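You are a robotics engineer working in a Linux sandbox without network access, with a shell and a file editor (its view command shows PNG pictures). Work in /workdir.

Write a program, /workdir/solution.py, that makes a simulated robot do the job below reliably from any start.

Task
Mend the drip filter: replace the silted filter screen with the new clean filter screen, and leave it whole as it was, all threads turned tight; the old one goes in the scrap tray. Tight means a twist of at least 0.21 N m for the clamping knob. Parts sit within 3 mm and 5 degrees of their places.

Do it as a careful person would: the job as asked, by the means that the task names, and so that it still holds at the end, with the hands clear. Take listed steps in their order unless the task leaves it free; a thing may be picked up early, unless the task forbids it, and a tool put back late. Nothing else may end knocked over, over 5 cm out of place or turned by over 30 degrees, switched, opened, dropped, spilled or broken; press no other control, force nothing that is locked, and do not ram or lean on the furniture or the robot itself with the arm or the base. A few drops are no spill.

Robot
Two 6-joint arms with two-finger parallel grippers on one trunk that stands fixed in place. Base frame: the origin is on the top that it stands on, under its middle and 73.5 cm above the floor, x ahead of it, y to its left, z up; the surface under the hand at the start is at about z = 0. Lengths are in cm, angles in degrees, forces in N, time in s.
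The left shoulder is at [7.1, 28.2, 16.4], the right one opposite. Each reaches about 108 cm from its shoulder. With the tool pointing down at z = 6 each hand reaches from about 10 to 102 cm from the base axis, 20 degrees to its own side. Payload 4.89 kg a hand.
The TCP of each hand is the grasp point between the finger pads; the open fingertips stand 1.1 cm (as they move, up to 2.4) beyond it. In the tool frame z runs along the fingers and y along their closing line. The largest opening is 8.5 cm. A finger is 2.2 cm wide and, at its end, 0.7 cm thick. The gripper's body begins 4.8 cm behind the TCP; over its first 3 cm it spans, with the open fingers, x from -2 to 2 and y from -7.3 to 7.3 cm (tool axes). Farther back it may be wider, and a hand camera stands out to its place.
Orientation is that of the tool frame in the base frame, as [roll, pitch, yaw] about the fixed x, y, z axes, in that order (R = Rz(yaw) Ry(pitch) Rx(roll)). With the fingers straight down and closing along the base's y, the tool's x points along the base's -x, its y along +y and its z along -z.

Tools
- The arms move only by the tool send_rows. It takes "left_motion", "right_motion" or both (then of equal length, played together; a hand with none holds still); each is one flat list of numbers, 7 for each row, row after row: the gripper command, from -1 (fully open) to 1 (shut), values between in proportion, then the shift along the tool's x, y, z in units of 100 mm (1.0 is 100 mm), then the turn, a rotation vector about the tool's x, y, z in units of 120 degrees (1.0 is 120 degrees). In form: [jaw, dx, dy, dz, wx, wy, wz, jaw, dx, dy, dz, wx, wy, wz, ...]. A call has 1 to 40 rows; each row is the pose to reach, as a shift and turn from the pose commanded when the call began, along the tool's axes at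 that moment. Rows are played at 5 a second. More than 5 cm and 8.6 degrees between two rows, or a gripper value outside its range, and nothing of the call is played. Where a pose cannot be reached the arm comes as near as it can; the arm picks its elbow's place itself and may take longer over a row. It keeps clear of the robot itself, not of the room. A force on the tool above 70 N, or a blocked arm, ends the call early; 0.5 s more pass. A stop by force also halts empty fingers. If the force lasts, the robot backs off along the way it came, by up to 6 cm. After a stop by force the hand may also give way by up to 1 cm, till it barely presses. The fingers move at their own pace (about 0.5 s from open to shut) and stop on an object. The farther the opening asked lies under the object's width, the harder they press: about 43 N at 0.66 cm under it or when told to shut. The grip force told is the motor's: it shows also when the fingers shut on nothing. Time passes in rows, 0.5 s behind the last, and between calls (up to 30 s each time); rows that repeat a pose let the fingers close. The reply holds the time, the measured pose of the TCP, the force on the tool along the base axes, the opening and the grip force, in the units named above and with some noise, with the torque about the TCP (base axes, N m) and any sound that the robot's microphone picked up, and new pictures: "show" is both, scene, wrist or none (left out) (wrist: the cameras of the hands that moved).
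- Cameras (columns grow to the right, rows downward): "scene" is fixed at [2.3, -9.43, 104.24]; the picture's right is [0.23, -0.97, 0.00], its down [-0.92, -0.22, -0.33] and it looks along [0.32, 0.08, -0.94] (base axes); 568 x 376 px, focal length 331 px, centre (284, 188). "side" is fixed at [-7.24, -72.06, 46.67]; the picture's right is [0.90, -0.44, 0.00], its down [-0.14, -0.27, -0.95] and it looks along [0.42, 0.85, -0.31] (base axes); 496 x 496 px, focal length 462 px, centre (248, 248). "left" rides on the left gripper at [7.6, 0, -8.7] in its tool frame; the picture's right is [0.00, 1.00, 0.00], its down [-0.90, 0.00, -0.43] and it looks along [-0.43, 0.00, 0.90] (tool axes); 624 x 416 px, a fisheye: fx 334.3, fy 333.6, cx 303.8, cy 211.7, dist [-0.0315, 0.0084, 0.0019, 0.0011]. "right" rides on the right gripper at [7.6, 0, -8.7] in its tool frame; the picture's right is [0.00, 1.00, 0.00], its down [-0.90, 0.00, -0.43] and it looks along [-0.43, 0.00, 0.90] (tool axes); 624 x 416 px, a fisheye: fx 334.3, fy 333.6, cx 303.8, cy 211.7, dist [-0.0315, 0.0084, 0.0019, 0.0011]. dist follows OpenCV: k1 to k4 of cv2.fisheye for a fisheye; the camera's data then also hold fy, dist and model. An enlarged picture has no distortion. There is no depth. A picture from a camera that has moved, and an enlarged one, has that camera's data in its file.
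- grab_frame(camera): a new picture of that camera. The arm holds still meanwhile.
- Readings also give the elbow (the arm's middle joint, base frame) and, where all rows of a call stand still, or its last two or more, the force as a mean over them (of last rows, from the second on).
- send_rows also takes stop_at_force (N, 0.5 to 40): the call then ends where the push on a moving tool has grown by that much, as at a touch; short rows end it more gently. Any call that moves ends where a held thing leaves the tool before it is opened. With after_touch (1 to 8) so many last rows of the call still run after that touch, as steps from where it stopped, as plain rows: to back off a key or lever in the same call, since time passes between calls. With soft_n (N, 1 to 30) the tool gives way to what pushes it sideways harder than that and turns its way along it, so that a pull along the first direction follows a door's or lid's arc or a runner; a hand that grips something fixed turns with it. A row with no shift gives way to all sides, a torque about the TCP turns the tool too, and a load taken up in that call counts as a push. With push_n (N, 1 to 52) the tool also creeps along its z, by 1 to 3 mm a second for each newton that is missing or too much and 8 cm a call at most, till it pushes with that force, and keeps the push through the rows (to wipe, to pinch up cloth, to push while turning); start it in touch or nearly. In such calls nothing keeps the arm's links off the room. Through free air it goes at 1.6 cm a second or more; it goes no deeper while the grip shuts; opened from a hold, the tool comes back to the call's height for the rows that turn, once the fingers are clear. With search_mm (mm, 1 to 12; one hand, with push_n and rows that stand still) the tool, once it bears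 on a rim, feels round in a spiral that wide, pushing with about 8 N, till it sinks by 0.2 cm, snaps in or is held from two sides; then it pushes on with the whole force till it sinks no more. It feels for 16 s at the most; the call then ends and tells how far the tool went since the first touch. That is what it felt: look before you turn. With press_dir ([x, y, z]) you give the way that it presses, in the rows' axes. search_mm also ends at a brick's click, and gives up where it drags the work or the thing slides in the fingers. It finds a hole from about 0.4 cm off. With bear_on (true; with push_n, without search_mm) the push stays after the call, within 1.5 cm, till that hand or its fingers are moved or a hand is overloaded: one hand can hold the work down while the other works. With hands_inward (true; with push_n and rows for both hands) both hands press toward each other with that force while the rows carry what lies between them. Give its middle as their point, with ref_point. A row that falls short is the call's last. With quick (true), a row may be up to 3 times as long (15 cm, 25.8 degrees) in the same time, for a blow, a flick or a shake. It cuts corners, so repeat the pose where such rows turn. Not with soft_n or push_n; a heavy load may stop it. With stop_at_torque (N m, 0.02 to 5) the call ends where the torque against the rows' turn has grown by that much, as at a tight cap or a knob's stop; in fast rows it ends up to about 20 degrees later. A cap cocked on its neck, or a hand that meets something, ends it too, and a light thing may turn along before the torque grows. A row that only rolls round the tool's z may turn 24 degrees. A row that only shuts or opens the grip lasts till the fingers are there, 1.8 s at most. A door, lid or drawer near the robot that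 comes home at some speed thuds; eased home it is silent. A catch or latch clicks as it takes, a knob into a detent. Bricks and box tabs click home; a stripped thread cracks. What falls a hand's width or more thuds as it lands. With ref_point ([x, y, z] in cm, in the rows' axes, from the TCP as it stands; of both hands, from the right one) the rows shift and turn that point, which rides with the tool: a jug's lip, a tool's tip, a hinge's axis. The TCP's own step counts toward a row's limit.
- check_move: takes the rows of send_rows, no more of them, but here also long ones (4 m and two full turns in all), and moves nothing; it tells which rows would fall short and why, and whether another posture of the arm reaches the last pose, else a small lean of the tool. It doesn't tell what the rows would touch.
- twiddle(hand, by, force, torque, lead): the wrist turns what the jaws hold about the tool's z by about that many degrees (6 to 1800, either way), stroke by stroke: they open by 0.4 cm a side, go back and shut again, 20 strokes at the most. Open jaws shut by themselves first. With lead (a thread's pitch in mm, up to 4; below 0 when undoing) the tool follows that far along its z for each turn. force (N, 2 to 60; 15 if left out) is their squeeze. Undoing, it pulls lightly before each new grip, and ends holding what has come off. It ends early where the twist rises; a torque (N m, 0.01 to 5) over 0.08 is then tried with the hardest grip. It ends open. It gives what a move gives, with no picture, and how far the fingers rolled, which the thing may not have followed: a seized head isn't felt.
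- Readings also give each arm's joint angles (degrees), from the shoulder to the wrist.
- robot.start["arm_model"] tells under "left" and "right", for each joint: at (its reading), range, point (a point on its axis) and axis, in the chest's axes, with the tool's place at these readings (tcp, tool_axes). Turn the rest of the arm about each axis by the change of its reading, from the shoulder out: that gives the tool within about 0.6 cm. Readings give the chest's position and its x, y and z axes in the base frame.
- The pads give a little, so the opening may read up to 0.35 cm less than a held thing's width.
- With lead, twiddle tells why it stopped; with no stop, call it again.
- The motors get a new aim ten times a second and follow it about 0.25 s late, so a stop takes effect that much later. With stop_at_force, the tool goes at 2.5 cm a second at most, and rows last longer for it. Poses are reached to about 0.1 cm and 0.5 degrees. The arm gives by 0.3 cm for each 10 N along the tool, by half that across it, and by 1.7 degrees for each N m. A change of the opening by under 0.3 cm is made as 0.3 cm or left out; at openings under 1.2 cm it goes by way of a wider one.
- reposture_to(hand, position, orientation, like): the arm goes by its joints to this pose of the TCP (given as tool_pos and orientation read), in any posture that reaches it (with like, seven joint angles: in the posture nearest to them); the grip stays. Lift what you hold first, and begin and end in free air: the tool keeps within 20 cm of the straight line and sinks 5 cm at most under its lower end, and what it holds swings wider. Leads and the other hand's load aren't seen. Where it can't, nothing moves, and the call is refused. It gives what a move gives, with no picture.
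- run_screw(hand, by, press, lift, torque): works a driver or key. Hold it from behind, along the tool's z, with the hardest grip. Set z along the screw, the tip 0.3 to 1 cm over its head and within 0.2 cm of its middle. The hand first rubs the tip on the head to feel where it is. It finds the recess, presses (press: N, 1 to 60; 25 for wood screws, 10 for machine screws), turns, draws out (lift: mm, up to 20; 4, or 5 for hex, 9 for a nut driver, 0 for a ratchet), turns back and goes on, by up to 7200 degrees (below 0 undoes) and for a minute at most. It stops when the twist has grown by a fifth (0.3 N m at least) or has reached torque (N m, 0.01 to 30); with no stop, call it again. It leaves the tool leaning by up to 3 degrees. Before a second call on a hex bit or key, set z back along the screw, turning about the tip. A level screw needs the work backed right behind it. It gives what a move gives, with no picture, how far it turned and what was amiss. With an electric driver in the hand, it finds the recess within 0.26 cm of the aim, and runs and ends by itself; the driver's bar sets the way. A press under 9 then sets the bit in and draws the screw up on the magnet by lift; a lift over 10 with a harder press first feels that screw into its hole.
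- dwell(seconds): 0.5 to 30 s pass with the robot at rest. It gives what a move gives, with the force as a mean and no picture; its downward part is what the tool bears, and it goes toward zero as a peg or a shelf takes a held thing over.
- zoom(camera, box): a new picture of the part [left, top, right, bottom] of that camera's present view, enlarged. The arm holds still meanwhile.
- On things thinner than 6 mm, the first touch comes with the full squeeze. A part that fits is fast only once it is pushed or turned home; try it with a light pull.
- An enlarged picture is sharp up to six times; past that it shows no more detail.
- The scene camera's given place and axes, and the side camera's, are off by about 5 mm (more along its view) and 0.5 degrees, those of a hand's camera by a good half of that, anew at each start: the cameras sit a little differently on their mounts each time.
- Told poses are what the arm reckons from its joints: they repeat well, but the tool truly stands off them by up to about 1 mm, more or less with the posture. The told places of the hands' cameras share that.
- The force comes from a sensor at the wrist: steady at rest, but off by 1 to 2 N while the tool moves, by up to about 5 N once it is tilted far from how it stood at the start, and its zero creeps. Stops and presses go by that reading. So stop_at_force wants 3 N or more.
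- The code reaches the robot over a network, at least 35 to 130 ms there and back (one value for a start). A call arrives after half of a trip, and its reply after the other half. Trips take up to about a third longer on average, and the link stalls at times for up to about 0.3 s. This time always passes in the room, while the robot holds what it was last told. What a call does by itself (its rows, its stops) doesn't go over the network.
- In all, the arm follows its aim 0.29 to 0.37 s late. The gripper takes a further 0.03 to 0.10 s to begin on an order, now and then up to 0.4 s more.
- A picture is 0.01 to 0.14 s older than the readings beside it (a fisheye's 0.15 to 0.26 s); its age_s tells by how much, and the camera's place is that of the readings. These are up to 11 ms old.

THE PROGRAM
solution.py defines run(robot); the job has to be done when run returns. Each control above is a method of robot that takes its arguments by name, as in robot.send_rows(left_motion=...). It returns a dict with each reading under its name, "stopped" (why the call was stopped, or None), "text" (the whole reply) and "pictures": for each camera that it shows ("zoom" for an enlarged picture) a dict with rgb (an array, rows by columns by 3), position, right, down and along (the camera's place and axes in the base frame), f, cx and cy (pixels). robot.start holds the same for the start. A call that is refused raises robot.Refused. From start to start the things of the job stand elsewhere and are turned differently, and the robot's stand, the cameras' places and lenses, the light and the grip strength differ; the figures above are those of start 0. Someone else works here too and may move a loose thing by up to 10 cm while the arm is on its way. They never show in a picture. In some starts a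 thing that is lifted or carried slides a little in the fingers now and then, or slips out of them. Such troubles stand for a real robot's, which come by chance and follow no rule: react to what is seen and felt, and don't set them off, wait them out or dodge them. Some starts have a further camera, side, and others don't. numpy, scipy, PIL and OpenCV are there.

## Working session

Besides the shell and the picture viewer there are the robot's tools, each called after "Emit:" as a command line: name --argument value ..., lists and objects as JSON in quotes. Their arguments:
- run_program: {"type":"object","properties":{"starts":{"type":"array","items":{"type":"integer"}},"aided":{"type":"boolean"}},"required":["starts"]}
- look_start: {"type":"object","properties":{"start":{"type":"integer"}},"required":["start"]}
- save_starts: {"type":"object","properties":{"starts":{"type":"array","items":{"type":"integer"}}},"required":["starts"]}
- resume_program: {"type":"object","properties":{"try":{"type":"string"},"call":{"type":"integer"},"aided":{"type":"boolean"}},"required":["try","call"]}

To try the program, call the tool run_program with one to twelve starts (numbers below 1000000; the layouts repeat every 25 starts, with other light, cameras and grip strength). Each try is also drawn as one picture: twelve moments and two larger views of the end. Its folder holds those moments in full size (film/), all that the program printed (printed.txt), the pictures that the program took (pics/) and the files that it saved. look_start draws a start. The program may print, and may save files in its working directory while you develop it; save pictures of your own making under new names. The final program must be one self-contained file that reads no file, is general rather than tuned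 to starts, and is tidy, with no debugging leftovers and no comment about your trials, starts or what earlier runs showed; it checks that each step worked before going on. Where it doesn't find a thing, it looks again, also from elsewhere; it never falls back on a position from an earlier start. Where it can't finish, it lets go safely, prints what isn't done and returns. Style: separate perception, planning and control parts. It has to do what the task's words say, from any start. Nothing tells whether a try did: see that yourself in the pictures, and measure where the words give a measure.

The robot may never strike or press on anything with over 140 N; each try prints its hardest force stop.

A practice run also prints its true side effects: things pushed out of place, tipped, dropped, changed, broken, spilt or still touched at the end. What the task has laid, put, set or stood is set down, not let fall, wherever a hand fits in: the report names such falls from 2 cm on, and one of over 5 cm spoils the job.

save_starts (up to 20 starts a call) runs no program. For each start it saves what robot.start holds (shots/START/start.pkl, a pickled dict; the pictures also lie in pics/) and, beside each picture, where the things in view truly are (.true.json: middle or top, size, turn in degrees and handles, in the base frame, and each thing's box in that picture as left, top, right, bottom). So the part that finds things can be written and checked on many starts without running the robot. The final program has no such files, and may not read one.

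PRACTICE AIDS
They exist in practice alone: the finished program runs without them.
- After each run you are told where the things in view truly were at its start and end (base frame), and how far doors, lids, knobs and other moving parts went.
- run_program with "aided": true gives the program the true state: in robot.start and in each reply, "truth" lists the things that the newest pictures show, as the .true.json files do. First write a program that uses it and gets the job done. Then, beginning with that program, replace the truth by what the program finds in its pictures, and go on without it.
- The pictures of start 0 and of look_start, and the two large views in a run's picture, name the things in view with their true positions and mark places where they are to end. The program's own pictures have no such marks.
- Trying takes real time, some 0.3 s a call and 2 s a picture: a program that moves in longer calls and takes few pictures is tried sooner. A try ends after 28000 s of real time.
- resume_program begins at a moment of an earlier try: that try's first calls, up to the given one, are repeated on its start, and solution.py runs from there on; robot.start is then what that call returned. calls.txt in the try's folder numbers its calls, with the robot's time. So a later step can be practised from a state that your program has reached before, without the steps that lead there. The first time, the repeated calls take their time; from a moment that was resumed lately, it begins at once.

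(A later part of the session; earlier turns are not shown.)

```bash
cd /workdir; ls; wc -l src/*; cat build.sh; cat dev/sub.py
```

```text
__pycache__
build.sh
cl.sh
dev
mont.py
pics
runs
shots
solution.py
src
src_bak1
start0
tab.py
v
  212 src/10_geometry.py
  247 src/20_vision.py
  226 src/30_things.py
  358 src/40_plan.py
  192 src/50_arm.py
  184 src/60_scout.py
  286 src/70_job.py
   86 src/80_run.py
 1791 total
#!/bin/bash
# usage: build.sh files... -> solution.py
cat "$@" > /workdir/solution.py; python3 -m py_compile /workdir/solution.py && wc -l /workdir/solution.py
def sub(f,a,b,n=1):
    s=open(f).read(); assert s.count(a)>=1,(f,a); open(f,'w').write(s.replace(a,b) if n==0 else s.replace(a,b,n))
```

```bash
cd /workdir; cat src/10_geometry.py src/20_vision.py
```

```text
"""Replaces the screen of a drip filter.

The filter is a stack on a threaded rod: screen, pressure cone, housing, clamping knob.
The left arm takes the stack apart, lays the silted screen in the scrap tray, builds the
stack up again round the clean screen and tightens the knob. Lengths are in cm.
"""
import contextlib
import itertools
from dataclasses import dataclass, field, replace

import cv2
import numpy as np
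from scipy.optimize import least_squares
from scipy.spatial.transform import Rotation

# ======================================================================================
# Geometry, and what is known of the parts
# ======================================================================================

UP = np.array([0.0, 0.0, 1.0])


class Trouble(Exception):
    """A step that did not work."""


class OutOfReach(Trouble):
    """The arm cannot take a pose."""

    def __init__(self, pose):
        super().__init__(f"the hand cannot get to {np.round(pose.p, 1)} that way")
        self.pose = pose


class Slipped(Trouble):
    """The held part has left the fingers."""


def unit(v):
    v = np.asarray(v, float)
    return v / np.maximum(np.linalg.norm(v, axis=-1, keepdims=True), 1e-9)


def rotation(degrees_vector):
    return Rotation.from_rotvec(np.asarray(degrees_vector, float), degrees=True).as_matrix()


def rotation_vector(matrix):
    return Rotation.from_matrix(matrix).as_rotvec(degrees=True)


def rotation_onto(a, b):
    """The least rotation that takes the direction a to the direction b."""
    normal = np.cross(a, b)
    if np.linalg.norm(normal) < 1e-9:
        return np.eye(3) if np.dot(a, b) > 0 else rotation(180 * unit(np.cross(a, [0.6, 0.8, 0.1])))
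    return rotation(unit(normal) * angle_between(a, b))


def angle_between(a, b):
    return float(np.degrees(np.arccos(np.clip(np.dot(unit(a), unit(b)), -1, 1))))


def heading(degrees):
    return np.array([np.cos(np.radians(degrees)), np.sin(np.radians(degrees)), 0.0])


def heading_of(v):
    return float(np.degrees(np.arctan2(v[1], v[0])))


def at_height(point, z):
    return np.array([point[0], point[1], z], float)


def level_distance(a, b):
    return float(np.hypot(a[0] - b[0], a[1] - b[1]))


@dataclass
class Pose:
    p: np.ndarray
    R: np.ndarray = field(default_factory=lambda: np.eye(3))

    def __matmul__(self, other):
        return Pose(self.p + self.R @ other.p, self.R @ other.R)

    def inverse(self):
        return Pose(-self.R.T @ self.p, self.R.T)

    def apply(self, points):
        return np.asarray(points, float) @ self.R.T + self.p

    def shifted(self, shift):
        return Pose(self.p + np.asarray(shift, float), self.R)

    def turned(self, matrix, about):
        return Pose(about + matrix @ (self.p - about), matrix @ self.R)

    def toward(self, other, share):
        turn = rotation_vector(self.R.T @ other.R)
        return Pose(self.p + share * (other.p - self.p), self.R @ rotation(share * turn))

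    def turn_to(self, other):
        return float(np.linalg.norm(rotation_vector(self.R.T @ other.R)))

    @property
    def axis(self):
        return self.R[:, 2]

    @property
    def tilt(self):
        return angle_between(self.axis, UP)


@dataclass(eq=False)
class Shape:
    """A round part. Its frame stands at the middle of its underside, z along its axis."""
    name: str
    colour: str
    profile: tuple      # its outside, as (radius, height) from the bottom up
    rims: tuple         # circular edges that show in pictures, as (radius, height)
    bore: float = 0.0
    seat: float = 0.0   # height of its underside when it is in its place
    grip: float = 0.0   # how far over its underside the TCP holds it from above
    pinch: float = 0.0  # how far over its underside it is pinched when it has fallen over
    lobes: float = 0.0  # relative depth of six lobes round the outside

    @property
    def height(self):
        return self.profile[-1][1]

    @property
    def radius(self):
        return max(r for r, _ in self.profile)

    @property
    def is_long(self):
        return self.height > 2 * self.radius

    def middle(self, pose):
        return pose.apply([0, 0, self.height / 2])

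    def top(self, pose):
        return pose.apply([0, 0, self.height])

    def posed(self, middle, axis, spin=0.0):
        R = rotation_onto(UP, unit(axis)) @ rotation(spin * UP)
        return Pose(np.asarray(middle, float) - R[:, 2] * self.height / 2, R)

    def flipped(self, pose):
        return pose.turned(rotation(180 * pose.R[:, 0]), self.middle(pose))

    def wall(self, heights):
        return np.interp(heights, [h for _, h in self.profile], [r for r, _ in self.profile])

    def lobed(self, radius, angles):
        return radius * (1 + self.lobes * np.cos(6 * angles) * (radius > self.radius / 1.5))

    def ring(self, radius, height, angles):
        r = self.lobed(radius, angles)
        return np.stack([r * np.cos(angles), r * np.sin(angles), height + 0 * angles], axis=1)

    def outline(self, count=24):
        angles = np.linspace(0, 2 * np.pi, count, endpoint=False)
        return np.concatenate([self.ring(r, h, angles) for r, h in self.profile])

    def edges(self, eye, count=72):
        """Points on the rims, and on the flanks if the eye looks from the side; and the edges' directions."""
        angles = (np.arange(count) + 0.5) * 2 * np.pi / count
        points = np.concatenate([self.ring(r, h, angles) for r, h in self.rims])
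        directions = unit(np.concatenate([self.ring(r, h, angles + 0.01) for r, h in self.rims]) - points)
        off_axis = np.hypot(eye[0], eye[1])
        if self.lobes or off_axis < max(abs(eye[2] - self.height / 2), 2 * self.radius):
            return points, directions
        heights = np.repeat(np.linspace(0.1, self.height - 0.1, int(5 * self.height)), 2)
        grazing = np.arctan2(eye[1], eye[0]) + np.resize([-1, 1], len(heights)) * np.arccos(self.radius / off_axis)
        flanks, ahead = (self.ring(self.wall(h), h, grazing) for h in (heights, heights + 0.01))
        return np.concatenate([points, flanks]), np.concatenate([directions, unit(ahead - flanks)])

    def contains(self, points, skin=0.015):
        r, h = np.hypot(points[..., 0], points[..., 1]), points[..., 2]
        wall = self.lobed(self.wall(h), np.arctan2(points[..., 1], points[..., 0])) if self.lobes else self.wall(h)
        return (h > skin) & (h < self.height - skin) & (r < wall - skin) & (r > self.bore + skin)


KNOB = Shape("clamping knob", "orange", ((1.045, 0), (1.045, 0.37), (1.712, 0.38), (1.69, 1.48), (1.612, 1.6)),
             ((0.434, 1.6), (1.612, 1.6), (1.712, 0.38), (1.045, 0), (0.517, 0)),
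             bore=0.434, seat=16.7, grip=2.55, pinch=0.75, lobes=0.107)
HOUSING = Shape("housing", "grey", ((2.796, 0), (2.812, 9.89), (2.408, 10.3)),
                ((0.473, 10.3), (2.408, 10.3), (2.812, 9.89), (2.796, 0), (2.48, 0)),
                bore=0.473, seat=6.4, grip=8.2, pinch=7.6)
CONE = Shape("pressure cone", "yellow", ((1.703, 0), (1.703, 0.896), (1.102, 1.6)),
             ((0.463, 1.6), (1.102, 1.6), (1.703, 0.896), (1.703, 0), (0.62, 0)),
             bore=0.463, seat=14.4, grip=2.5, pinch=0.5)
CLEAN, SILTED = (Shape(name, colour,
                       ((1.79, 0), (1.79, 1.165), (1.70, 1.17), (1.70, 6.83), (1.794, 6.835), (1.80, 7.94), (1.76, 8)),
                       ((0.459, 8), (1.80, 7.94), (1.794, 6.835), (1.79, 1.165), (1.79, 0), (0.615, 0), (0.459, 0)),
                       bore=0.459, seat=6.4, grip=7.5, pinch=6.0)
                 for name, colour in (("clean screen", "blue"), ("silted screen", "brown")))
ROD = Shape("rod", "pale", ((0.39, 0), (0.39, 11.41), (0.30, 11.5)), ((0.30, 11.5), (0.39, 11.41)), seat=6.4)
CUP = Shape("cup of the filter head", "grey", ((3.4, 0), (3.4, 1.5)), ((3.4, 1.5), (2.95, 1.5)), bore=2.95, seat=6.4)
KNOB_BORE = replace(KNOB, rims=KNOB.rims[:1])

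ROD_TIP = ROD.seat + ROD.height
PITCH = 0.125
BOARD_TOP, PLATE_TOP, TRAY_FLOOR, TRAY_RIM = 0.9, 1.4, 1.3, 3.4
PLATE_HALF, TRAY_HALF = np.array([10.5, 5.5]), np.array([6.5, 5.5])
PIPE_HEIGHT, PIPE_REACH, COLLAR_PLACE, COLLAR_RADIUS = 4.3, 11.4, 7.2, 1.7
LEAFLET_WIDTH = 42.0


# ======================================================================================
# Perception: cameras and the fitting of shapes to edges
# ======================================================================================


FAINT_EDGE = 10.0
WOOD_RGB = np.array([205.0, 175.0, 113.0])
COLOURS = {  # ranges of hue, saturation and value, once the board's wood shows as WOOD_RGB
    "wood": [((31, 68), (0.17, 0.68), (0.35, 2))],
    "green": [((78, 170), (0.10, 0.6), (0.25, 2))],
    "blue": [((195, 245), (0.25, 2), (0.12, 2))],
    "red": [((-20, 12), (0.45, 2), (0.2, 2))],
    "orange": [((11, 30), (0.4, 2), (0.42, 2)), ((11, 41), (0.68, 2), (0.5, 2))],
    "yellow": [((43, 66), (0.7, 2), (0.3, 2)), ((50, 68), (0.36, 2), (0.88, 2))],
    "brown": [((5, 42), (0.4, 2), (-1, 0.42)), ((15, 34), (0.5, 2), (-1, 0.64))],
    "grey": [((-90, 330), (-1, 0.11), (-1, 2)), ((-90, 70), (-1, 0.24), (-1, 2)), ((180, 330), (-1, 0.26), (-1, 2)),
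             ((-90, 70), (-1, 0.5), (-1, 0.45))],
    "pale": [((-90, 330), (-1, 0.11), (0.45, 2)), ((-90, 70), (-1, 0.18), (0.45, 2)), ((180, 330), (-1, 0.22), (0.45, 2))],
}


def camera_pose(picture):
    axes = np.array([picture["right"], picture["down"], picture["along"]], float).T
    return Pose(np.array(picture["position"], float), Rotation.from_matrix(axes).as_matrix())


class View:
    """A picture with its camera. `mount` is the true camera's pose in the told one's frame."""

    def __init__(self, picture, mount=None, gain=1.0):
        self.picture, self.mount, self.gain = picture, mount, gain
        self.rgb = picture["rgb"]
        self.told = camera_pose(picture)
        self.pose = self.told if mount is None else self.told @ mount
        self.focal = np.array([picture["f"], picture.get("fy", picture["f"])], float)
        self.centre = np.array([picture["cx"], picture["cy"]], float)
        self.dist = np.array(picture["dist"], float) if picture.get("model") == "fisheye" else None
        self.size = np.array(self.rgb.shape[1::-1])
        self.smooth = cv2.GaussianBlur(self.rgb.astype(np.float32), (0, 0), 1.0)
        self._tensors, self._colours = {}, {}

    def shrunk(self, factor):
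        """The same view with fewer pixels."""
        rgb = cv2.resize(self.rgb, None, fx=factor, fy=factor, interpolation=cv2.INTER_AREA)
        (f, fy), (cx, cy) = self.focal * factor, (self.centre + 0.5) * factor - 0.5
        return View({**self.picture, "rgb": rgb, "f": f, "fy": fy, "cx": cx, "cy": cy}, self.mount, self.gain)

    def _bend(self, angle):
        return angle * (1 + sum(k * angle ** (2 * i + 2) for i, k in enumerate(self.dist)))

    def project(self, points, pose=None):
        pose = pose or self.pose
        q = (np.asarray(points, float) - pose.p) @ pose.R
        if self.dist is None:
            flat = q[..., :2] / np.maximum(q[..., 2:], 0.1)
        else:
            r = np.maximum(np.linalg.norm(q[..., :2], axis=-1, keepdims=True), 1e-9)
            flat = q[..., :2] / r * self._bend(np.minimum(np.arctan2(r, q[..., 2:]), 1.5))
        return self.centre + self.focal * flat

    def rays(self, pixels):
        flat = (np.asarray(pixels, float) - self.centre) / self.focal
        r = np.maximum(np.linalg.norm(flat, axis=-1, keepdims=True), 1e-9)
        if self.dist is None:
            angle = np.arctan(r)
        else:
            table = np.linspace(0, 1.5, 600)
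            angle = np.interp(r, self._bend(table), table)
        return np.concatenate([flat / r * np.sin(angle), np.cos(angle)], axis=-1) @ self.pose.R.T

    def on_level(self, pixels, z):
        rays = self.rays(pixels)
        return self.pose.p + rays * (z - self.pose.p[2]) / np.minimum(rays[..., 2:], -1e-3)

    def shows(self, pixels, margin=3):
        return np.all((pixels >= margin) & (pixels < self.size - margin), axis=-1)

    def scale_at(self, point):
        """Pixels per cm at a point."""
        return self.focal[0] / np.linalg.norm(point - self.pose.p)

    def edge_tensor(self, blur):
        """The direction of the colour gradient as (cos 2a, sin 2a), fading where it is faint."""
        if blur not in self._tensors:
            dx, dy = (cv2.Scharr(self.smooth, cv2.CV_32F, *order) / 32 for order in ((1, 0), (0, 1)))
            xx, yy, xy = (cv2.GaussianBlur((a * b).sum(axis=2), (0, 0), blur)
                          for a, b in ((dx, dx), (dy, dy), (dx, dy)))
            self._tensors[blur] = np.dstack([xx - yy, 2 * xy]) / (xx + yy + FAINT_EDGE / blur)[..., None]
        return self._tensors[blur]

    def colour(self, name):
        """For each pixel, how well it matches a named colour, from 0 to 1."""
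        if name not in self._colours:
            hsv = cv2.cvtColor((self.smooth * self.gain / 255).astype(np.float32), cv2.COLOR_RGB2HSV)
            hsv[..., 0] = (hsv[..., 0] + 60) % 360 - 60
            depths = [np.minimum(hsv - low, high - hsv) for low, high in np.transpose(COLOURS[name], (0, 2, 1))]
            matches = np.clip(0.5 + np.array(depths) / (5, 0.08, 0.1), 0, 1).prod(axis=-1)
            self._colours[name] = matches.max(axis=0).astype(np.float32)
        return self._colours[name]


def sample(image, pixels):
    pixels = np.asarray(pixels, np.float32)
    grid = pixels.reshape(len(pixels), -1, 2)
    values = cv2.remap(image, grid[..., 0], grid[..., 1], cv2.INTER_LINEAR, borderMode=cv2.BORDER_CONSTANT)
    return values.reshape(pixels.shape[:-1] + image.shape[2:])


def unhidden(points, eye, solids):
    """Which points the eye sees past the solids, given as (shape, pose)."""
    steps = np.geomspace(0.05, 11.0, 28)
    along = points[:, None] + steps[None, :, None] * unit(eye - points)[:, None]
    seen = np.ones(len(points), bool)
    for shape, pose in solids:
        seen &= ~shape.contains(pose.inverse().apply(along)).any(axis=1)
    return seen


def seen_edges(view, shape, pose, others=()):
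    """The shape's edge points that show in a view: in its frame, as pixels, and their normals."""
    local, directions = shape.edges(pose.inverse().apply(view.pose.p))
    points = pose.apply(local)
    pixels = view.project(points)
    along = (view.project(pose.apply(local + 0.01 * directions)) - pixels) / 0.01
    keep = view.shows(pixels) & (np.linalg.norm(along, axis=1) > 0.35 * view.scale_at(shape.middle(pose)))
    keep[keep] = unhidden(points[keep], view.pose.p, [(shape, pose), *others])
    return local[keep], pixels[keep], unit(np.stack([along[keep, 1], -along[keep, 0]], axis=1))


def edge_agreement(view, pixels, normals, blur):
    """For each pixel: near 1 on an edge that runs as expected, 0 on none, -1 on one across."""
    expected = np.stack([normals[:, 0] ** 2 - normals[:, 1] ** 2, 2 * normals[:, 0] * normals[:, 1]], axis=1)
    return (sample(view.edge_tensor(blur), pixels) * expected).sum(axis=-1)


def snap_to_edges(view, pixels, normals, reach):
    """The edges found along the normals, and how far to trust each."""
    offsets = np.arange(-reach - 1, reach + 1.01, 0.5)
    colours = sample(view.smooth, pixels[:, None] + offsets[None, :, None] * normals[:, None])
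    slope = np.linalg.norm(colours[:, 2:] - colours[:, :-2], axis=2)
    offsets = offsets[2:-2]
    before, here, after = slope[:, :-2], slope[:, 1:-1], slope[:, 2:]
    merit = np.sqrt(here) * np.exp(-0.5 * (offsets / reach) ** 2) * ((here > before) & (here >= after))
    pick = (np.arange(len(pixels)), merit.argmax(axis=1))
    bend = np.minimum(before[pick] - 2 * here[pick] + after[pick], -1e-6)
    offset = offsets[pick[1]] + 0.25 * np.clip((before[pick] - after[pick]) / bend, -1, 1)
    found = pixels + offset[:, None] * normals
    trust = np.minimum(here[pick] / 8, 1) * (merit[pick] > 0)
    return found, trust * np.clip(edge_agreement(view, found, normals, 1.0) * 2, 0, 1)


@dataclass
class Fit:
    pose: Pose
    score: float = 0.0  # the share of the expected edge points that lie where the pose puts them
    count: int = 0      # how many such points are expected

    @property
    def evidence(self):
        return (self.score - 0.45) * self.count


def nudged(shape, pose, change):
    """The pose after a shift along the base's axes and a turn about the shape's own."""
    return pose.turned(rotation(pose.R @ change[3:]), shape.middle(pose)).shifted(change[:3])


def scored(views, shape, pose, others=()):
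    hits = []
    for view in views:
        _, pixels, normals = seen_edges(view, shape, pose, others)
        if len(pixels) < 30:
            return Fit(pose)
        found, trust = snap_to_edges(view, pixels, normals, 4)
        slack = max(1.2, 0.025 * view.scale_at(shape.middle(pose)))
        hits.extend(trust * np.exp(-0.5 * (np.linalg.norm(found - pixels, axis=1) / slack) ** 2))
    return Fit(pose, float(np.mean(hits)), len(hits))


def refine(views, shape, pose, freedom, others=(), reaches=(10, 6, 4, 3)):
    """Draws a pose onto the edges. `freedom` holds how far each of its six numbers may be off."""
    freedom = np.asarray(freedom, float)
    first, change = pose, np.zeros(6)
    for reach in reaches:
        terms = []
        for view in views:
            local, pixels, normals = seen_edges(view, shape, pose, others)
            if len(local) < 30:
                return Fit(pose)
            terms.append((view, local, normals, *snap_to_edges(view, pixels, normals, reach)))

        def misfit(scaled):
            trial = nudged(shape, first, scaled * freedom)
            gaps = [((view.project(trial.apply(local)) - found) * normals).sum(axis=1) * trust
                    for view, local, normals, found, trust in terms]
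            gaps = np.concatenate(gaps) / (reach / 4)
            return np.concatenate([np.sign(gaps) * np.sqrt(np.log1p(gaps ** 2)), 2 * scaled])

        change = least_squares(misfit, change, max_nfev=8).x
        pose = nudged(shape, first, change * freedom)
    return scored(views, shape, pose, others)


def agreement(view, shape, pose, shifts, others=(), blur=3.0):
    """How well the edges in a view agree with the pose, after each of many small shifts."""
    local, _, normals = seen_edges(view, shape, pose, others)
    if len(local) < 30:
        return np.full(len(shifts), -1.0)
    return edge_agreement(view, view.project(pose.apply(local) + shifts[:, None]), normals, blur).mean(axis=1)


def colour_share(view, shape, pose, shifts=np.zeros((1, 3))):
    """How much of the shape's two ends has the shape's colour, after each of the shifts."""
    angles = np.linspace(0, 2 * np.pi, 8, endpoint=False)
    ends = np.concatenate([shape.ring(0.55 * shape.radius, h, angles) for h in (0.3, shape.height - 0.3)])
    return sample(view.colour(shape.colour), view.project(pose.apply(ends) + shifts[:, None])).mean(axis=1)


def peaks(places, scores, count, apart, least=-np.inf):
    """The indices of the best scores at places that lie apart."""
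    scores, found = scores.copy(), []
    while len(found) < count and scores.max() > least:
        found.append(int(scores.argmax()))
        scores[np.linalg.norm(places - places[found[-1]], axis=1) < apart] = -np.inf
    return found


def best_of(candidates, count):
    """The poses of the best of some (merit, pose)."""
    return [pose for _, pose in sorted(candidates, key=lambda candidate: -candidate[0])[:count]]


def shift_grid(first, second, half, step):
    steps = np.arange(-half, half + step / 2, step)
    return np.array([a * np.asarray(first) + b * np.asarray(second) for a in steps for b in steps])


def best_fit(view, shape, guesses, shifts, freedom, others=(), tries=3):
    """The best fit near any of the guesses."""
    candidates = []
    for guess in guesses:
        merits = agreement(view, shape, guess, shifts, others)
        candidates += [(merits[i], guess.shifted(shifts[i])) for i in peaks(shifts, merits, 2, 0.25)]
    return max((refine([view], shape, pose, freedom, others) for pose in best_of(candidates, tries)),
               key=lambda fit: fit.score)
```

```bash
cd /workdir; cat src/30_things.py
```

```text
# ======================================================================================
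# Perception: the things on the bench
# ======================================================================================

BENCH = ((4.0, 64.0), (-48.0, 66.0))  # where things are looked for: the ranges of x and y


def grid(xs, ys, z=0.0):
    return np.array([(x, y, z) for x in xs for y in ys], float)


def bench_grid(step):
    return grid(*(np.arange(low, high, step) for low, high in BENCH))


def white_balance(view):
    """The gain that gives the board, the commonest warm colour on the bench, its known look."""
    colours = sample(view.smooth, view.project(bench_grid(1.0)))
    hue, saturation, _ = cv2.cvtColor(colours[None] / 255, cv2.COLOR_RGB2HSV)[0].T
    warm = colours[(hue > 20) & (hue < 52) & (saturation > 0.28)]
    if len(warm) < 200:
        raise Trouble("the board is not in view")
    return WOOD_RGB / np.median(warm, axis=0)


def largest_patch(view, colour, z, step=0.4):
    """The points of the bench, at that height, that make up the largest patch of a colour."""
    xs, ys = (np.arange(low, high, step) for low, high in BENCH)
    points = grid(xs, ys, z).reshape(len(xs), len(ys), 3)
    mask = (sample(view.colour(colour), view.project(points)) > 0.5).astype(np.uint8)
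    count, labels = cv2.connectedComponents(cv2.morphologyEx(mask, cv2.MORPH_OPEN, np.ones((3, 3))))
    if count < 2:
        return points[:0, 0]
    return points[labels == 1 + np.bincount(labels.ravel())[1:].argmax()]


def find_board(view):
    """The board's middle and half sizes."""
    patch = largest_patch(view, "wood", BOARD_TOP)
    if len(patch) < 5000:
        raise Trouble("the board is not in view")
    middle, size, yaw = cv2.minAreaRect(patch[:, :2].astype(np.float32))
    return Pose(at_height(middle, 0), rotation(yaw * UP)), np.array(size) / 2


def match_plan(view, plan, places, yaws):
    """Scores a plan of (colour, weight, points) at each place; returns the scores and best yaws."""
    scores = [sum(weight * sample(view.colour(colour), view.project(places[:, None] + turned)).mean(axis=1)
                  for colour, weight, points in plan for turned in [points @ rotation(yaw * UP).T])
              for yaw in yaws]
    return np.max(scores, axis=0), np.asarray(yaws)[np.argmax(scores, axis=0)]


def find_plan(view, plan, least):
    """Where a thing stands that looks the same after half a turn; None if it is not in view."""
    places = bench_grid(1.25)
    scores, yaws = match_plan(view, plan, places, np.arange(0, 180, 12))
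    best = scores.argmax()
    places = places[best] + shift_grid([1, 0, 0], [0, 1, 0], 2.0, 0.2)
    scores, yaws = match_plan(view, plan, places, yaws[best] + np.arange(-14, 15, 2))
    if scores.max() < least:
        return None
    near_best = scores > scores.max() - 0.01
    return Pose(places[near_best].mean(axis=0), rotation(yaws[near_best].mean() * UP))


def frame_of(half, z):
    """Points round a rectangle."""
    steps = np.linspace(-1, 1, 7)
    return np.concatenate([grid(steps * half[0], (-half[1], half[1]), z), grid((-half[0], half[0]), steps * half[1], z)])


def mirrored(values):
    return [sign * value for value in values for sign in (-1, 1)]


HEAD_PLAN = (
    ("blue", 0.4, grid(mirrored([COLLAR_PLACE - 0.6, COLLAR_PLACE, COLLAR_PLACE + 0.6]), (-1.1, 0, 1.1), PIPE_HEIGHT + 0.6)),
    ("pale", 0.6, grid(np.linspace(-9.8, 9.8, 9), mirrored([3.8, 4.9]), PLATE_TOP)),
    ("pale", -0.5, frame_of(PLATE_HALF + 0.9, BOARD_TOP)),
)
TRAY_PLAN = (
    ("red", 1.0, frame_of(TRAY_HALF - 0.6, TRAY_RIM)),
    ("red", -0.6, frame_of(TRAY_HALF + 0.7, TRAY_RIM)),
)


def find_leaflet(view, board_end):
    """The middle of the foot of the pale leaflet that stands behind the board."""
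    xs, ys = np.arange(board_end, board_end + 16, 0.5), np.arange(*BENCH[1], 0.5)
    pale = sample(view.colour("pale"), view.project(grid(xs, ys).reshape(len(xs), len(ys), 3)))
    span = int(LEAFLET_WIDTH / 0.5)
    first = np.convolve(pale.sum(axis=0), np.ones(span), "valid").argmax()
    rows = pale[:, first:first + span].mean(axis=1) > 0.35
    return np.array([xs[rows.argmax()] - 0.5, ys[first] + LEAFLET_WIDTH / 2, 0]) if rows.any() else None


def spins(shape, step=12):
    return range(0, 60, step) if shape.lobes else (0,)


def spun(shape, pose):
    return [Pose(pose.p, pose.R @ rotation(spin * UP)) for spin in spins(shape)]


def fit_near(view, shape, pose, reach, rise=0.0, tilt=0.0, others=()):
    """The shape within `reach` of a pose, on the level; `rise` and `tilt` are its other play."""
    step = max(0.06, min(4.0 / view.scale_at(shape.middle(pose)), 0.3), reach / 20)
    shifts = shift_grid([1, 0, 0], [0, 1, 0], reach, step)
    freedom = (0.5, 0.5, rise, tilt, tilt, 10 * bool(shape.lobes))
    return best_fit(view, shape, spun(shape, pose), shifts, freedom, others)


def fit_held(view, shape, tool, expected):
    """A part in the fingers, which may have slid along the pads or swung between them."""
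    shifts = shift_grid(tool.R[:, 0], tool.R[:, 2], 1.6, 0.1)
    shifts = np.concatenate([shifts + side * tool.R[:, 1] for side in (-0.1, 0, 0.1)])
    holds, fits = [expected], []
    if shape.is_long:
        hanging = expected.shifted(2.2 * tool.axis)
        holds += [hanging.turned(rotation(rock * tool.R[:, 0]), shape.top(hanging)) for rock in (0, -7, 7, -14, 14)]
    for hold in holds:
        guesses = [guess.turned(rotation(swing * tool.R[:, 1]), tool.p)
                   for guess in spun(shape, hold) for swing in (0, -5, 5, -11, 11, -18, 18)]
        fits.append(best_fit(view, shape, guesses, shifts, (0.3, 0.3, 0.3, 4, 4, 10 * bool(shape.lobes)), tries=4))
        if fits[-1].score > 0.62:
            break
    return max(fits, key=lambda fit: fit.score)


def all_axes():
    """Directions all round, closest together where they are level."""
    return [UP, -UP] + [np.cos(np.radians(tilt)) * UP + np.sin(np.radians(tilt)) * heading(yaw)
                        for tilt, step in ((15, 60), (40, 30), (68, 20), (90, 10), (112, 20), (140, 30), (165, 60))
                        for yaw in range(0, 360, step)]


def fit_anyhow(views, shape, middle, reach, others=()):
    """The shape in any posture near a point, from several views."""
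    size = np.hypot(shape.height, 2 * shape.radius)
    coarse = [view.shrunk(min(1.0, 90 / size / view.scale_at(middle))) for view in views]
    first, step = coarse[0], 2.0 / coarse[0].scale_at(middle)

    def slid(views, pose, shifts):
        merits = sum(agreement(view, shape, pose, shifts, others, 2.0) + 0.4 * colour_share(view, shape, pose, shifts)
                     for view in views)
        return merits.max(), pose.shifted(shifts[merits.argmax()])

    across = shift_grid(*rotation_onto(UP, unit(middle - first.pose.p))[:, :2].T, reach, step)
    guesses = [shape.posed(middle, axis, spin) for axis in all_axes() for spin in spins(shape, 20)]
    poses = best_of([slid([first], guess, across) for guess in guesses], 40)
    depths = np.arange(-4, 4, step)[:, None]
    poses = best_of([slid(coarse, pose, depths * unit(shape.middle(pose) - first.pose.p)) for pose in poses], 10)
    freedom = (1, 1, 1, 20, 20, 15 * bool(shape.lobes))
    fits = [refine(coarse, shape, pose, freedom, others, (8, 6, 4, 3)) for pose in poses]
    poses = best_of([(fit.evidence, fit.pose) for fit in fits], 3)
    poses += [shape.flipped(pose) for pose in poses[:2]]
    return max((refine(views, shape, pose, freedom, others, (14, 10, 6, 4, 3)) for pose in poses),
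               key=lambda fit: fit.evidence if fit.count else -np.inf)


def solve_mount(sightings, first_guess):
    """The camera's error on its mount, and the knob's top, from (view, pixel) sightings of it."""
    def unpack(x):
        return Pose(x[:3], rotation(x[3:6])), at_height(x[6:], KNOB.seat + KNOB.height)

    def misfit(x):
        mount, top = unpack(x)
        gaps = [(view.project(top, view.told @ mount) - pixel) / view.scale_at(top) for view, pixel in sightings]
        return np.concatenate([np.ravel(gaps) / 0.012, x[:3] / 0.3, x[3:6] / 0.35])

    result = least_squares(misfit, np.concatenate([np.zeros(6), first_guess[:2]]))
    return *unpack(result.x), 0.012 * float(np.sqrt(np.mean(result.fun[:-6] ** 2)))


def sightings(view, shape, places, lying=False):
    """The likeliest poses of the part resting at any of the places, as far as a wide picture tells."""
    angles = np.linspace(0, 2 * np.pi, 6, endpoint=False)
    ends = np.concatenate([shape.ring(0.6 * shape.radius, h, angles) for h in (0.6, shape.height - 0.3)])
    body = np.concatenate([shape.ring(0.6 * shape.radius, share * shape.height, angles) for share in (0.35, 0.65)])
    postures = [(Pose(np.zeros(3)), [0], shape.ring(shape.radius + 1.2, shape.height, angles))]
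    if lying and shape.is_long:
        around = frame_of((shape.height / 2 + 1.2, shape.radius + 1.2), shape.radius)
        postures.append((shape.posed(shape.radius * UP, heading(0)), np.arange(0, 180, 12), around))
    fits = []
    for posture, yaws, around in postures:
        inside = posture.apply(np.concatenate([ends, body]))
        plan = ((shape.colour, 1.0, posture.apply(ends)), (shape.colour, -0.7, around),
                *((name, -0.5, inside) for name in ("wood", "green", "red")))
        scores, turns = match_plan(view, plan, places, yaws)
        for i in peaks(places, scores, 16, 2.5, 0.0):
            fits.append(fit_near(view, shape, Pose(places[i], rotation(turns[i] * UP)) @ posture, 1.6))
    if not fits:
        return []
    merits = np.array([fit.score * (0.3 + colour_share(view, shape, fit.pose)[0]) for fit in fits])
    return [fits[i].pose for i in peaks(np.array([shape.middle(fit.pose) for fit in fits]), merits, 2, 2.0, 0.22)]


class Eye:
    """A hand's camera, with what has been learnt of its mount and its colours."""

    def __init__(self, robot, arm):
        self.robot, self.arm = robot, arm
        self.lens = View(robot.start["pictures"][arm.side])
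        self.in_tool = arm.pose.inverse() @ self.lens.told
        self.mount, self.gain = None, 1.0

    def _view(self, reply, name):
        """The reply's picture, with the camera's place reckoned from the tool's reading."""
        picture = reply["pictures"][name]
        place = self.arm.pose.p - camera_pose(picture).R @ self.in_tool.inverse().p
        return View({**picture, "position": place}, self.mount, self.gain)

    def wide(self):
        return self._view(self.robot.grab_frame(camera=self.arm.side), self.arm.side)

    def close_up(self, points, margin):
        """An enlarged picture of the points, with a margin in cm round them."""
        camera = self.arm.pose @ self.in_tool
        pixels = self.lens.project(points, camera)
        margin *= self.lens.focal[0] / np.linalg.norm(points - camera.p, axis=1).min()
        half = int(np.clip(np.ptp(pixels, axis=0).max() / 2 + margin, 52, self.lens.size.min() / 2))
        u, v = np.clip((pixels.min(axis=0) + pixels.max(axis=0)) / 2, half, self.lens.size - half).astype(int).tolist()
        return self._view(self.robot.zoom(camera=self.arm.side, box=[u - half, v - half, u + half, v + half]), "zoom")
```

```bash
cd /workdir; cat src/40_plan.py
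```

```text
# ======================================================================================
# Planning: the arm's kinematics, the bench's solids, grasps and free places
# ======================================================================================


FINGER_REACH = 2.3  # how far the fingertips stand beyond the TCP
SAFE_HEIGHT = 20.0  # what is above this passes over everything on the board
EASY_REACH = 66.0   # how far from the shoulder the plumb hand works at ease
UPRIGHT = 30.0      # a part that tilts less than this is taken from above
CAMERA_PLACE = np.array([7.6, 0.0, -8.7])
YAWS = sorted(range(-165, 181, 15), key=abs)


def pointing_down(yaw=0.0, lean=0.0):
    """A tool orientation. At yaw 0 the camera is on the robot's side; a lean lifts it."""
    return rotation(yaw * UP) @ rotation([0, lean, 0]) @ np.diag([-1.0, 1.0, -1.0])


def yaw_and_swing(R):
    """Splits a tool orientation into a yaw and the turn that then takes its axis off the plumb."""
    swing = rotation_onto(-UP, R[:, 2])
    return heading_of(-(swing.T @ R)[:, 0]), rotation_vector(swing)


class Linkage:
    """An arm's joints and links."""

    def __init__(self, start, side):
        model = start["arm_model"][side]
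        chest = Pose(np.array(start["chest position"], float), np.array(start["chest axes"], float).T)
        self.at, self.range = np.array(model["at"], float), np.array(model["range"], float)
        self.points, self.axes = chest.apply(model["point"]), np.array(model["axis"], float) @ chest.R.T
        tool_axes = Rotation.from_matrix(np.array(model["tool_axes"], float).T).as_matrix()
        self.tool = chest @ Pose(np.array(model["tcp"], float), tool_axes)

    def forward(self, joints):
        """The tool's pose, and each joint's point and axis."""
        moved, points, axes = Pose(np.zeros(3)), [], []
        turns = rotation(self.axes * (joints - self.at)[:, None])
        for point, axis, turn in zip(self.points, self.axes, turns):
            points.append(moved.apply(point))
            axes.append(moved.R @ axis)
            moved = moved @ Pose(point - turn @ point, turn)
        return moved @ self.tool, np.array(points), np.array(axes)

    def solve(self, goal, near):
        """Joint angles for a tool pose, in the posture of `near`; None if there are none."""
        joints = np.array(near, float)
        for _ in range(40):
            tool, points, axes = self.forward(joints)
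            error = np.concatenate([goal.p - tool.p, 0.5 * rotation_vector(goal.R @ tool.R.T)])
            if np.linalg.norm(error) < 0.05:
                joints[6] = (joints[6] + 180) % 360 - 180
                room = np.minimum(joints - self.range[:, 0], self.range[:, 1] - joints)
                return joints if np.delete(room, 2).min() > 4 else None
            jacobian = np.concatenate([np.radians(np.cross(axes, tool.p - points)), 0.5 * axes], axis=1)
            step = jacobian @ np.linalg.solve(jacobian.T @ jacobian + 1e-3 * np.eye(6), error)
            joints += step / max(1, np.abs(step).max() / 15)
        return None

    def spheres(self, joints):
        """The arm from its shoulder to its wrist, as middles and radii."""
        _, points, axes = self.forward(joints)
        outward = unit(np.dot(points[1] - points[0], axes[1]) * axes[1])
        elbow = points[3] + outward * np.dot(points[1] - points[3], outward)
        bones = ((points[1], elbow, 8.0), (points[3], points[4], 5.5), (points[4], points[5], 5.5))
        middles = np.concatenate([np.linspace(a, b, 6) for a, b, _ in bones])
        return middles, np.repeat([radius for *_, radius in bones], 6)


def hand_spheres(opening):
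    """The hand in its own frame, as middles and radii that include the room each needs."""
    pad, knuckle = opening / 2 + 0.35, 3.2 + opening / 4
    spheres = [(x, y, z, 0.45) for x in (-0.75, 0.75) for y in (-pad, pad) for z in (FINGER_REACH - 0.35, 0.5, -0.9)]
    spheres += [(0, y, -2.0, 1.4) for y in (-pad - 0.7, pad + 0.7)]
    spheres += [(0, y, -3.9, 1.7) for y in (-pad - 1.4, pad + 1.4)]
    spheres += [(0, y, -6.8, 2.3) for y in np.linspace(-knuckle, knuckle, 5)]
    spheres += [(0, 0, z, 4.5) for z in (-11, -15)] + [(0, 0, z, 5.5) for z in (-19.5, -24.5)]
    spheres += [(8.2, 0, -9.9, 2.8), (5.0, 0, -11.5, 2.5)]
    spheres = np.array(spheres)
    return spheres[:, :3], spheres[:, 3]


def past_fingers(tool, opening, points):
    """Those of the points that the hand's camera sees past the fingers."""
    middles, radii = hand_spheres(opening)
    fingers = middles[:, 2] > CAMERA_PLACE[2]
    rays = unit(tool.inverse().apply(points) - CAMERA_PLACE)
    misses = np.linalg.norm(np.cross(rays[:, None], middles[fingers] - CAMERA_PLACE), axis=-1) - radii[fingers]
    return points[misses.min(axis=1) > 0.5]


@dataclass
class Solid:
    """A box, or a cylinder about its z, given by its middle and its half sizes."""
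    pose: Pose
    half: tuple
    round: bool = False

    @classmethod
    def standing(cls, pose, half, top, round=False):
        return cls(Pose(at_height(pose.p, top - 20), pose.R), (*half, 20), round)

    @classmethod
    def ball(cls, middle, radius):
        return cls(Pose(middle), (radius, radius, radius), True)

    @classmethod
    def of(cls, shape, pose):
        return cls(Pose(shape.middle(pose), pose.R), (shape.radius, shape.radius, shape.height / 2), True)

    def distance(self, points):
        local = np.abs(self.pose.inverse().apply(points))
        beyond = local - self.half
        if self.round:
            beyond = np.stack([np.hypot(local[..., 0], local[..., 1]) - self.half[0], beyond[..., 2]], axis=-1)
        return np.linalg.norm(np.maximum(beyond, 0), axis=-1) + np.minimum(beyond.max(axis=-1), 0)


ROBOT_SOLIDS = (Solid.standing(Pose(np.array([1.0, 0, 0])), (7, 7), 14, True),
                Solid(Pose(np.array([-3.0, 0, 40])), (4, 4, 40), True),
                *(Solid.standing(Pose(np.array([6.0, y, 0])), (10, 10), 10, True) for y in (-42, 42)))


class Bench:
    """What is known of where things are."""

    def __init__(self):
        self.board = self.board_half = self.head = self.tray = None
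        self.fixtures = list(ROBOT_SOLIDS)
        self.stack = [SILTED, CONE, HOUSING, KNOB]  # the parts in their places on the rod
        self.loose = {}                             # the poses of other parts, as last seen

    def seat(self, part):
        return Pose(at_height(self.head.p, part.seat))

    def pose_of(self, part):
        return self.seat(part) if part in self.stack else self.loose.get(part)

    def forget(self, part):
        self.loose.pop(part, None)
        if part in self.stack:
            self.stack.remove(part)

    def add_leaflet(self, foot):
        lean, half_width = rotation([0, 28, 0]), LEAFLET_WIDTH / 2 + 2
        self.fixtures += [Solid(Pose(foot + lean @ [8, 0, 15], lean), (8, half_width, 16)),
                          Solid.standing(Pose(foot + [17, 0, 0]), (15, half_width), 3)]

    def surroundings(self, part):
        """The round things that may hide some of a part."""
        return [(other, self.seat(other)) for other in (CUP, ROD, *self.stack) if other is not part]

    def is_round_rod(self, part, pose):
        inside = pose.inverse().apply(at_height(self.head.p, min(ROD_TIP, pose.p[2] + 1.0)))
        return np.hypot(*inside[:2]) < part.radius and pose.tilt < UPRIGHT and ROD.seat - 1 < pose.p[2] < ROD_TIP + 0.3

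    def floors(self):
        return [Solid.standing(Pose(np.zeros(3)), (200, 200), 0),
                Solid.standing(self.board, self.board_half, BOARD_TOP),
                Solid.standing(self.head, PLATE_HALF, PLATE_TOP),
                Solid.standing(self.tray, TRAY_HALF, TRAY_FLOOR)]

    def on_ground(self, places):
        """The places, set on whatever is under them."""
        places = np.array(places, float)
        places[..., 2] = 0
        tops = [(floor.pose.p[2] + floor.half[2]) * (floor.distance(places - UP) < 0) for floor in self.floors()]
        places[..., 2] = np.max(tops, axis=0)
        return places

    def furniture(self):
        """The solids that are no parts."""
        pipes = self.head @ Pose(PIPE_HEIGHT * UP, rotation([0, 90, 0]))
        solids = [*self.fixtures, Solid(pipes, (COLLAR_RADIUS, COLLAR_RADIUS, PIPE_REACH), True),
                  Solid.standing(self.head, (5.5, 2.4), PIPE_HEIGHT),
                  Solid.standing(self.head, (CUP.radius, CUP.radius), CUP.seat + CUP.height, True)]
        for side in (*np.diag(TRAY_HALF - 0.2), *-np.diag(TRAY_HALF - 0.2)):
            solids.append(Solid.standing(self.tray @ Pose(at_height(side, 0)), TRAY_HALF - np.abs(side), TRAY_RIM))
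        return solids

    def obstacles(self, without=None):
        solids, pose = self.furniture(), self.pose_of(without)
        if pose is None or not self.is_round_rod(without, pose):
            solids += [Solid.of(part, self.seat(part)) for part in (ROD, *self.stack)]
        return solids + [Solid.of(part, pose) for part, pose in self.loose.items() if part is not without]

    def open_ground(self):
        """Places where a part may have come to rest."""
        places = self.on_ground(bench_grid(0.8))
        return places[(gap(self.furniture(), places + 2.8 * UP) > 0) & (gap(self.floors()[1:], places) < 11)]


def gap(solids, middles, radii=0.0):
    """For each of the spheres, the free room round it."""
    return np.min([solid.distance(middles) for solid in solids], axis=0) - radii


def opening_for(part):
    return 2 * part.radius * (1 + part.lobes) + 1.4


def lean_for(hold):
    """The hand's lean that stands a held part upright, or else, if that is too much, lays it level."""
    lean = float(np.degrees(np.arctan2(hold.axis[0], -hold.axis[2])))
    return lean - 90 * np.sign(lean) if abs(lean) > 78 else lean


def resting_on(point, part, hold, R):
    """The tool pose, of about the orientation R, at which the held part rests on a point."""
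    if angle_between(R @ hold.axis, UP) < 45:
        R = rotation_onto(R @ hold.axis, UP) @ R
    lowest = (hold.apply(part.outline()) @ R.T)[:, 2].min()
    return Pose(point - at_height(R @ part.middle(hold), lowest), R)


def is_in_tray(part, pose, tray):
    outline = tray.inverse().apply(pose.apply(part.outline()))
    return np.all(np.abs(outline[:, :2]) < TRAY_HALF + 0.3) and outline[:, 2].min() < TRAY_FLOOR + 0.6


class Planner:
    """Chooses poses for the working arm."""

    def __init__(self, bench, arm):
        self.bench, self.linkage, self.posture = bench, arm.linkage, arm.joints
        self.refused = []  # poses that the arm turned out not to reach

    def joints_at(self, tool):
        return self.linkage.solve(tool, self.posture)

    def room(self, tool, opening, without=None):
        """How near the hand and arm come to any obstacle; below 0 where the pose will not do."""
        if any(level_distance(tool.p, pose.p) < 6 and tool.turn_to(pose) < 40 for pose in self.refused):
            return -np.inf
        middles, radii = hand_spheres(opening)
        obstacles = self.bench.obstacles(without)
        room = gap(obstacles, tool.apply(middles), radii).min()
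        if room < 0:
            return room
        joints = self.joints_at(tool)
        if joints is None or self.joints_at(Pose(at_height(tool.p, SAFE_HEIGHT + 8), tool.R)) is None:
            return -np.inf
        middles, radii = self.linkage.spheres(joints)
        return min(room, gap(obstacles[len(ROBOT_SOLIDS):] + self.bench.floors(), middles, radii).min(),
                   gap(ROBOT_SOLIDS, middles[-6:], radii[-6:]).min())

    def roomiest(self, tools, opening, without=None, enough=1.5):
        """The first of the tool poses with enough room, else the one with the most."""
        best, most = None, 0.0
        for tool in tools:
            room = self.room(tool, opening, without)
            if room > most:
                best, most = tool, room
            if room > enough:
                break
        if best is None:
            raise Trouble("there is no room for the hand")
        return best

    def over_floor(self, tool, opening):
        """The tool pose, raised as far as the hand needs to clear what is under it."""
        middles, radii = hand_spheres(opening)
        return tool.shifted(max(0.0, 0.12 - gap(self.bench.floors(), tool.apply(middles), radii).min()) * UP)

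    def grasps_from_above(self, part, pose):
        lean = rotation_onto(UP, pose.axis) if pose.tilt > 2 else np.eye(3)
        for yaw in YAWS:
            yield self.over_floor(Pose(pose.apply(part.grip * UP), lean @ pointing_down(yaw)), opening_for(part))

    def grasps_to_turn(self, part, pose):
        """Leaning grasps on a fallen part, from which the hand can give it a quarter turn toward upright."""
        upside_down, opening = pose.tilt > 110, opening_for(part)
        turn = pose.tilt - 90 * upside_down
        pinch = pose.apply((part.height - part.pinch if upside_down and part.is_long else part.pinch) * UP)
        sides = YAWS if pose.tilt > 172 else [heading_of(pose.axis)]
        for share, camera_up, side in itertools.product((0.5, 0.4, 0.6, 0.3, 0.7, 0.2, 0.8), (1, -1), sides):
            R = pointing_down(side + 90 - 90 * camera_up, camera_up * share * turn)
            tool = self.over_floor(Pose(pinch - (0.8 if part.is_long else 1.4) * R[:, 2], R), opening)
            hold, (across, _, along) = tool.inverse() @ pose, tool.inverse().apply(pinch)
            turned = resting_on(at_height(self.bench.board.p, PLATE_TOP), part, hold, pointing_down(0, lean_for(hold)))
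            if abs(across) < 0.85 and along < FINGER_REACH - 0.3 and self.over_floor(turned, opening).p[2] < turned.p[2] + 1:
                yield tool

    def grasps_to_shift(self, part, pose):
        """Plumb grasps on a fallen part, good only for taking it to a place with more room."""
        for share, turn in itertools.product((0.5, 0.3, 0.7, 0.15, 0.85), (0, 180)):
            point = pose.apply(share * part.height * UP) + 0.8 * UP
            yield self.over_floor(Pose(point, pointing_down(heading_of(pose.axis) + turn)), opening_for(part))

    def grasp(self, part, pose, cramped=True):
        if pose.tilt < UPRIGHT:
            return self.roomiest(self.grasps_from_above(part, pose), opening_for(part), part)
        try:
            return self.roomiest(self.grasps_to_turn(part, pose), opening_for(part), part)
        except Trouble:
            if not cramped:
                raise
            return self.roomiest(self.grasps_to_shift(part, pose), opening_for(part), part)

    def set_down(self, part, hold, place):
        """The tool pose at which the held part, or else a fingertip, just rests on a place."""
        tools = (resting_on(place, part, hold, pointing_down(yaw, lean_for(hold))) for yaw in YAWS)
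        return self.roomiest((self.over_floor(tool, opening_for(part)) for tool in tools), opening_for(part), part)

    def sees(self, tool, target, part):
        """Whether the line from the hand's camera to a target passes the arm and the obstacles."""
        joints = self.joints_at(tool)
        if joints is None:
            return False
        sight = np.linspace(tool.apply(CAMERA_PLACE), target, 10)[1:-2]
        shoulder = [Solid.ball(middle, radius) for middle, radius in zip(*self.linkage.spheres(joints))][:3]
        return gap(self.bench.obstacles(part) + shoulder, sight).min() > 0.5

    def viewpoint(self, target, z, offset, opening, part=None):
        """A plumb hand at a height, its TCP ahead of and beside the target by `offset`, seen from its camera."""
        tools = [Pose(at_height(target, z) + rotation(yaw * UP) @ at_height(offset, 0), pointing_down(yaw)) for yaw in YAWS]
        clear = (tool for tool in tools if self.sees(tool, target, part))
        return self.roomiest(itertools.chain(clear, tools), opening, part)

    def free_places(self, part, hold):
        """Places on the board to set the held part down and take it again; the roomy and near ones first."""
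        bench = self.bench
        places = bench.board.apply(grid(*(np.arange(5 - half, half - 5, 2.0) for half in bench.board_half), BOARD_TOP))
        obstacles = bench.obstacles(part) + bench.floors()[2:]
        room = np.min([gap(obstacles, places), gap(obstacles, places + 9 * UP) - 2, gap(ROBOT_SOLIDS, places) - 6], axis=0)
        merit = np.minimum(room, 10) - 0.1 * np.linalg.norm(places - bench.head.p, axis=1)
        for cramped, place in itertools.product((False, True), places[peaks(places, merit + 100 * (room > 3), 12, 5.0, 50)]):
            try:
                self.grasp(part, self.set_down(part, hold, place) @ hold, cramped)
            except Trouble:
                continue
            yield place

    def place_in_tray(self):
        """The tray's middle, or a place on its near side where the middle is a long stretch for the arm."""
        way = at_height(self.linkage.points[1] - self.bench.tray.p, 0)
        return at_height(self.bench.tray.p + unit(way) * np.clip(np.linalg.norm(way) - EASY_REACH, 0, 2.5), TRAY_FLOOR)

    def path(self, start, joints, goal):
        """Poses between two high ones that keep the wrist within its range and the hand off the robot."""
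        end = self.joints_at(goal)
        if end is None:
            raise OutOfReach(goal)
        (yaw, swing), (last_yaw, last_swing) = yaw_and_swing(start.R), yaw_and_swing(goal.R)
        wrist_turn = (end[6] - end[0]) - (joints[6] - joints[0])
        turn = wrist_turn + (last_yaw - yaw - wrist_turn + 180) % 360 - 180
        near_robot = min(start.p[0], goal.p[0]) < 18 and level_distance(start.p, goal.p) > 8
        count = max(int(abs(turn) / 80) + 1, 2 * near_robot)
        poses = []
        for share in np.arange(1, count) / count:
            point = start.p + share * (goal.p - start.p)
            point[0] = max(point[0], 24.0) if near_robot else point[0]
            R = rotation(swing + share * (last_swing - swing)) @ pointing_down(yaw + share * turn)
            poses.append(Pose(point, R))
        return poses + [goal]
```

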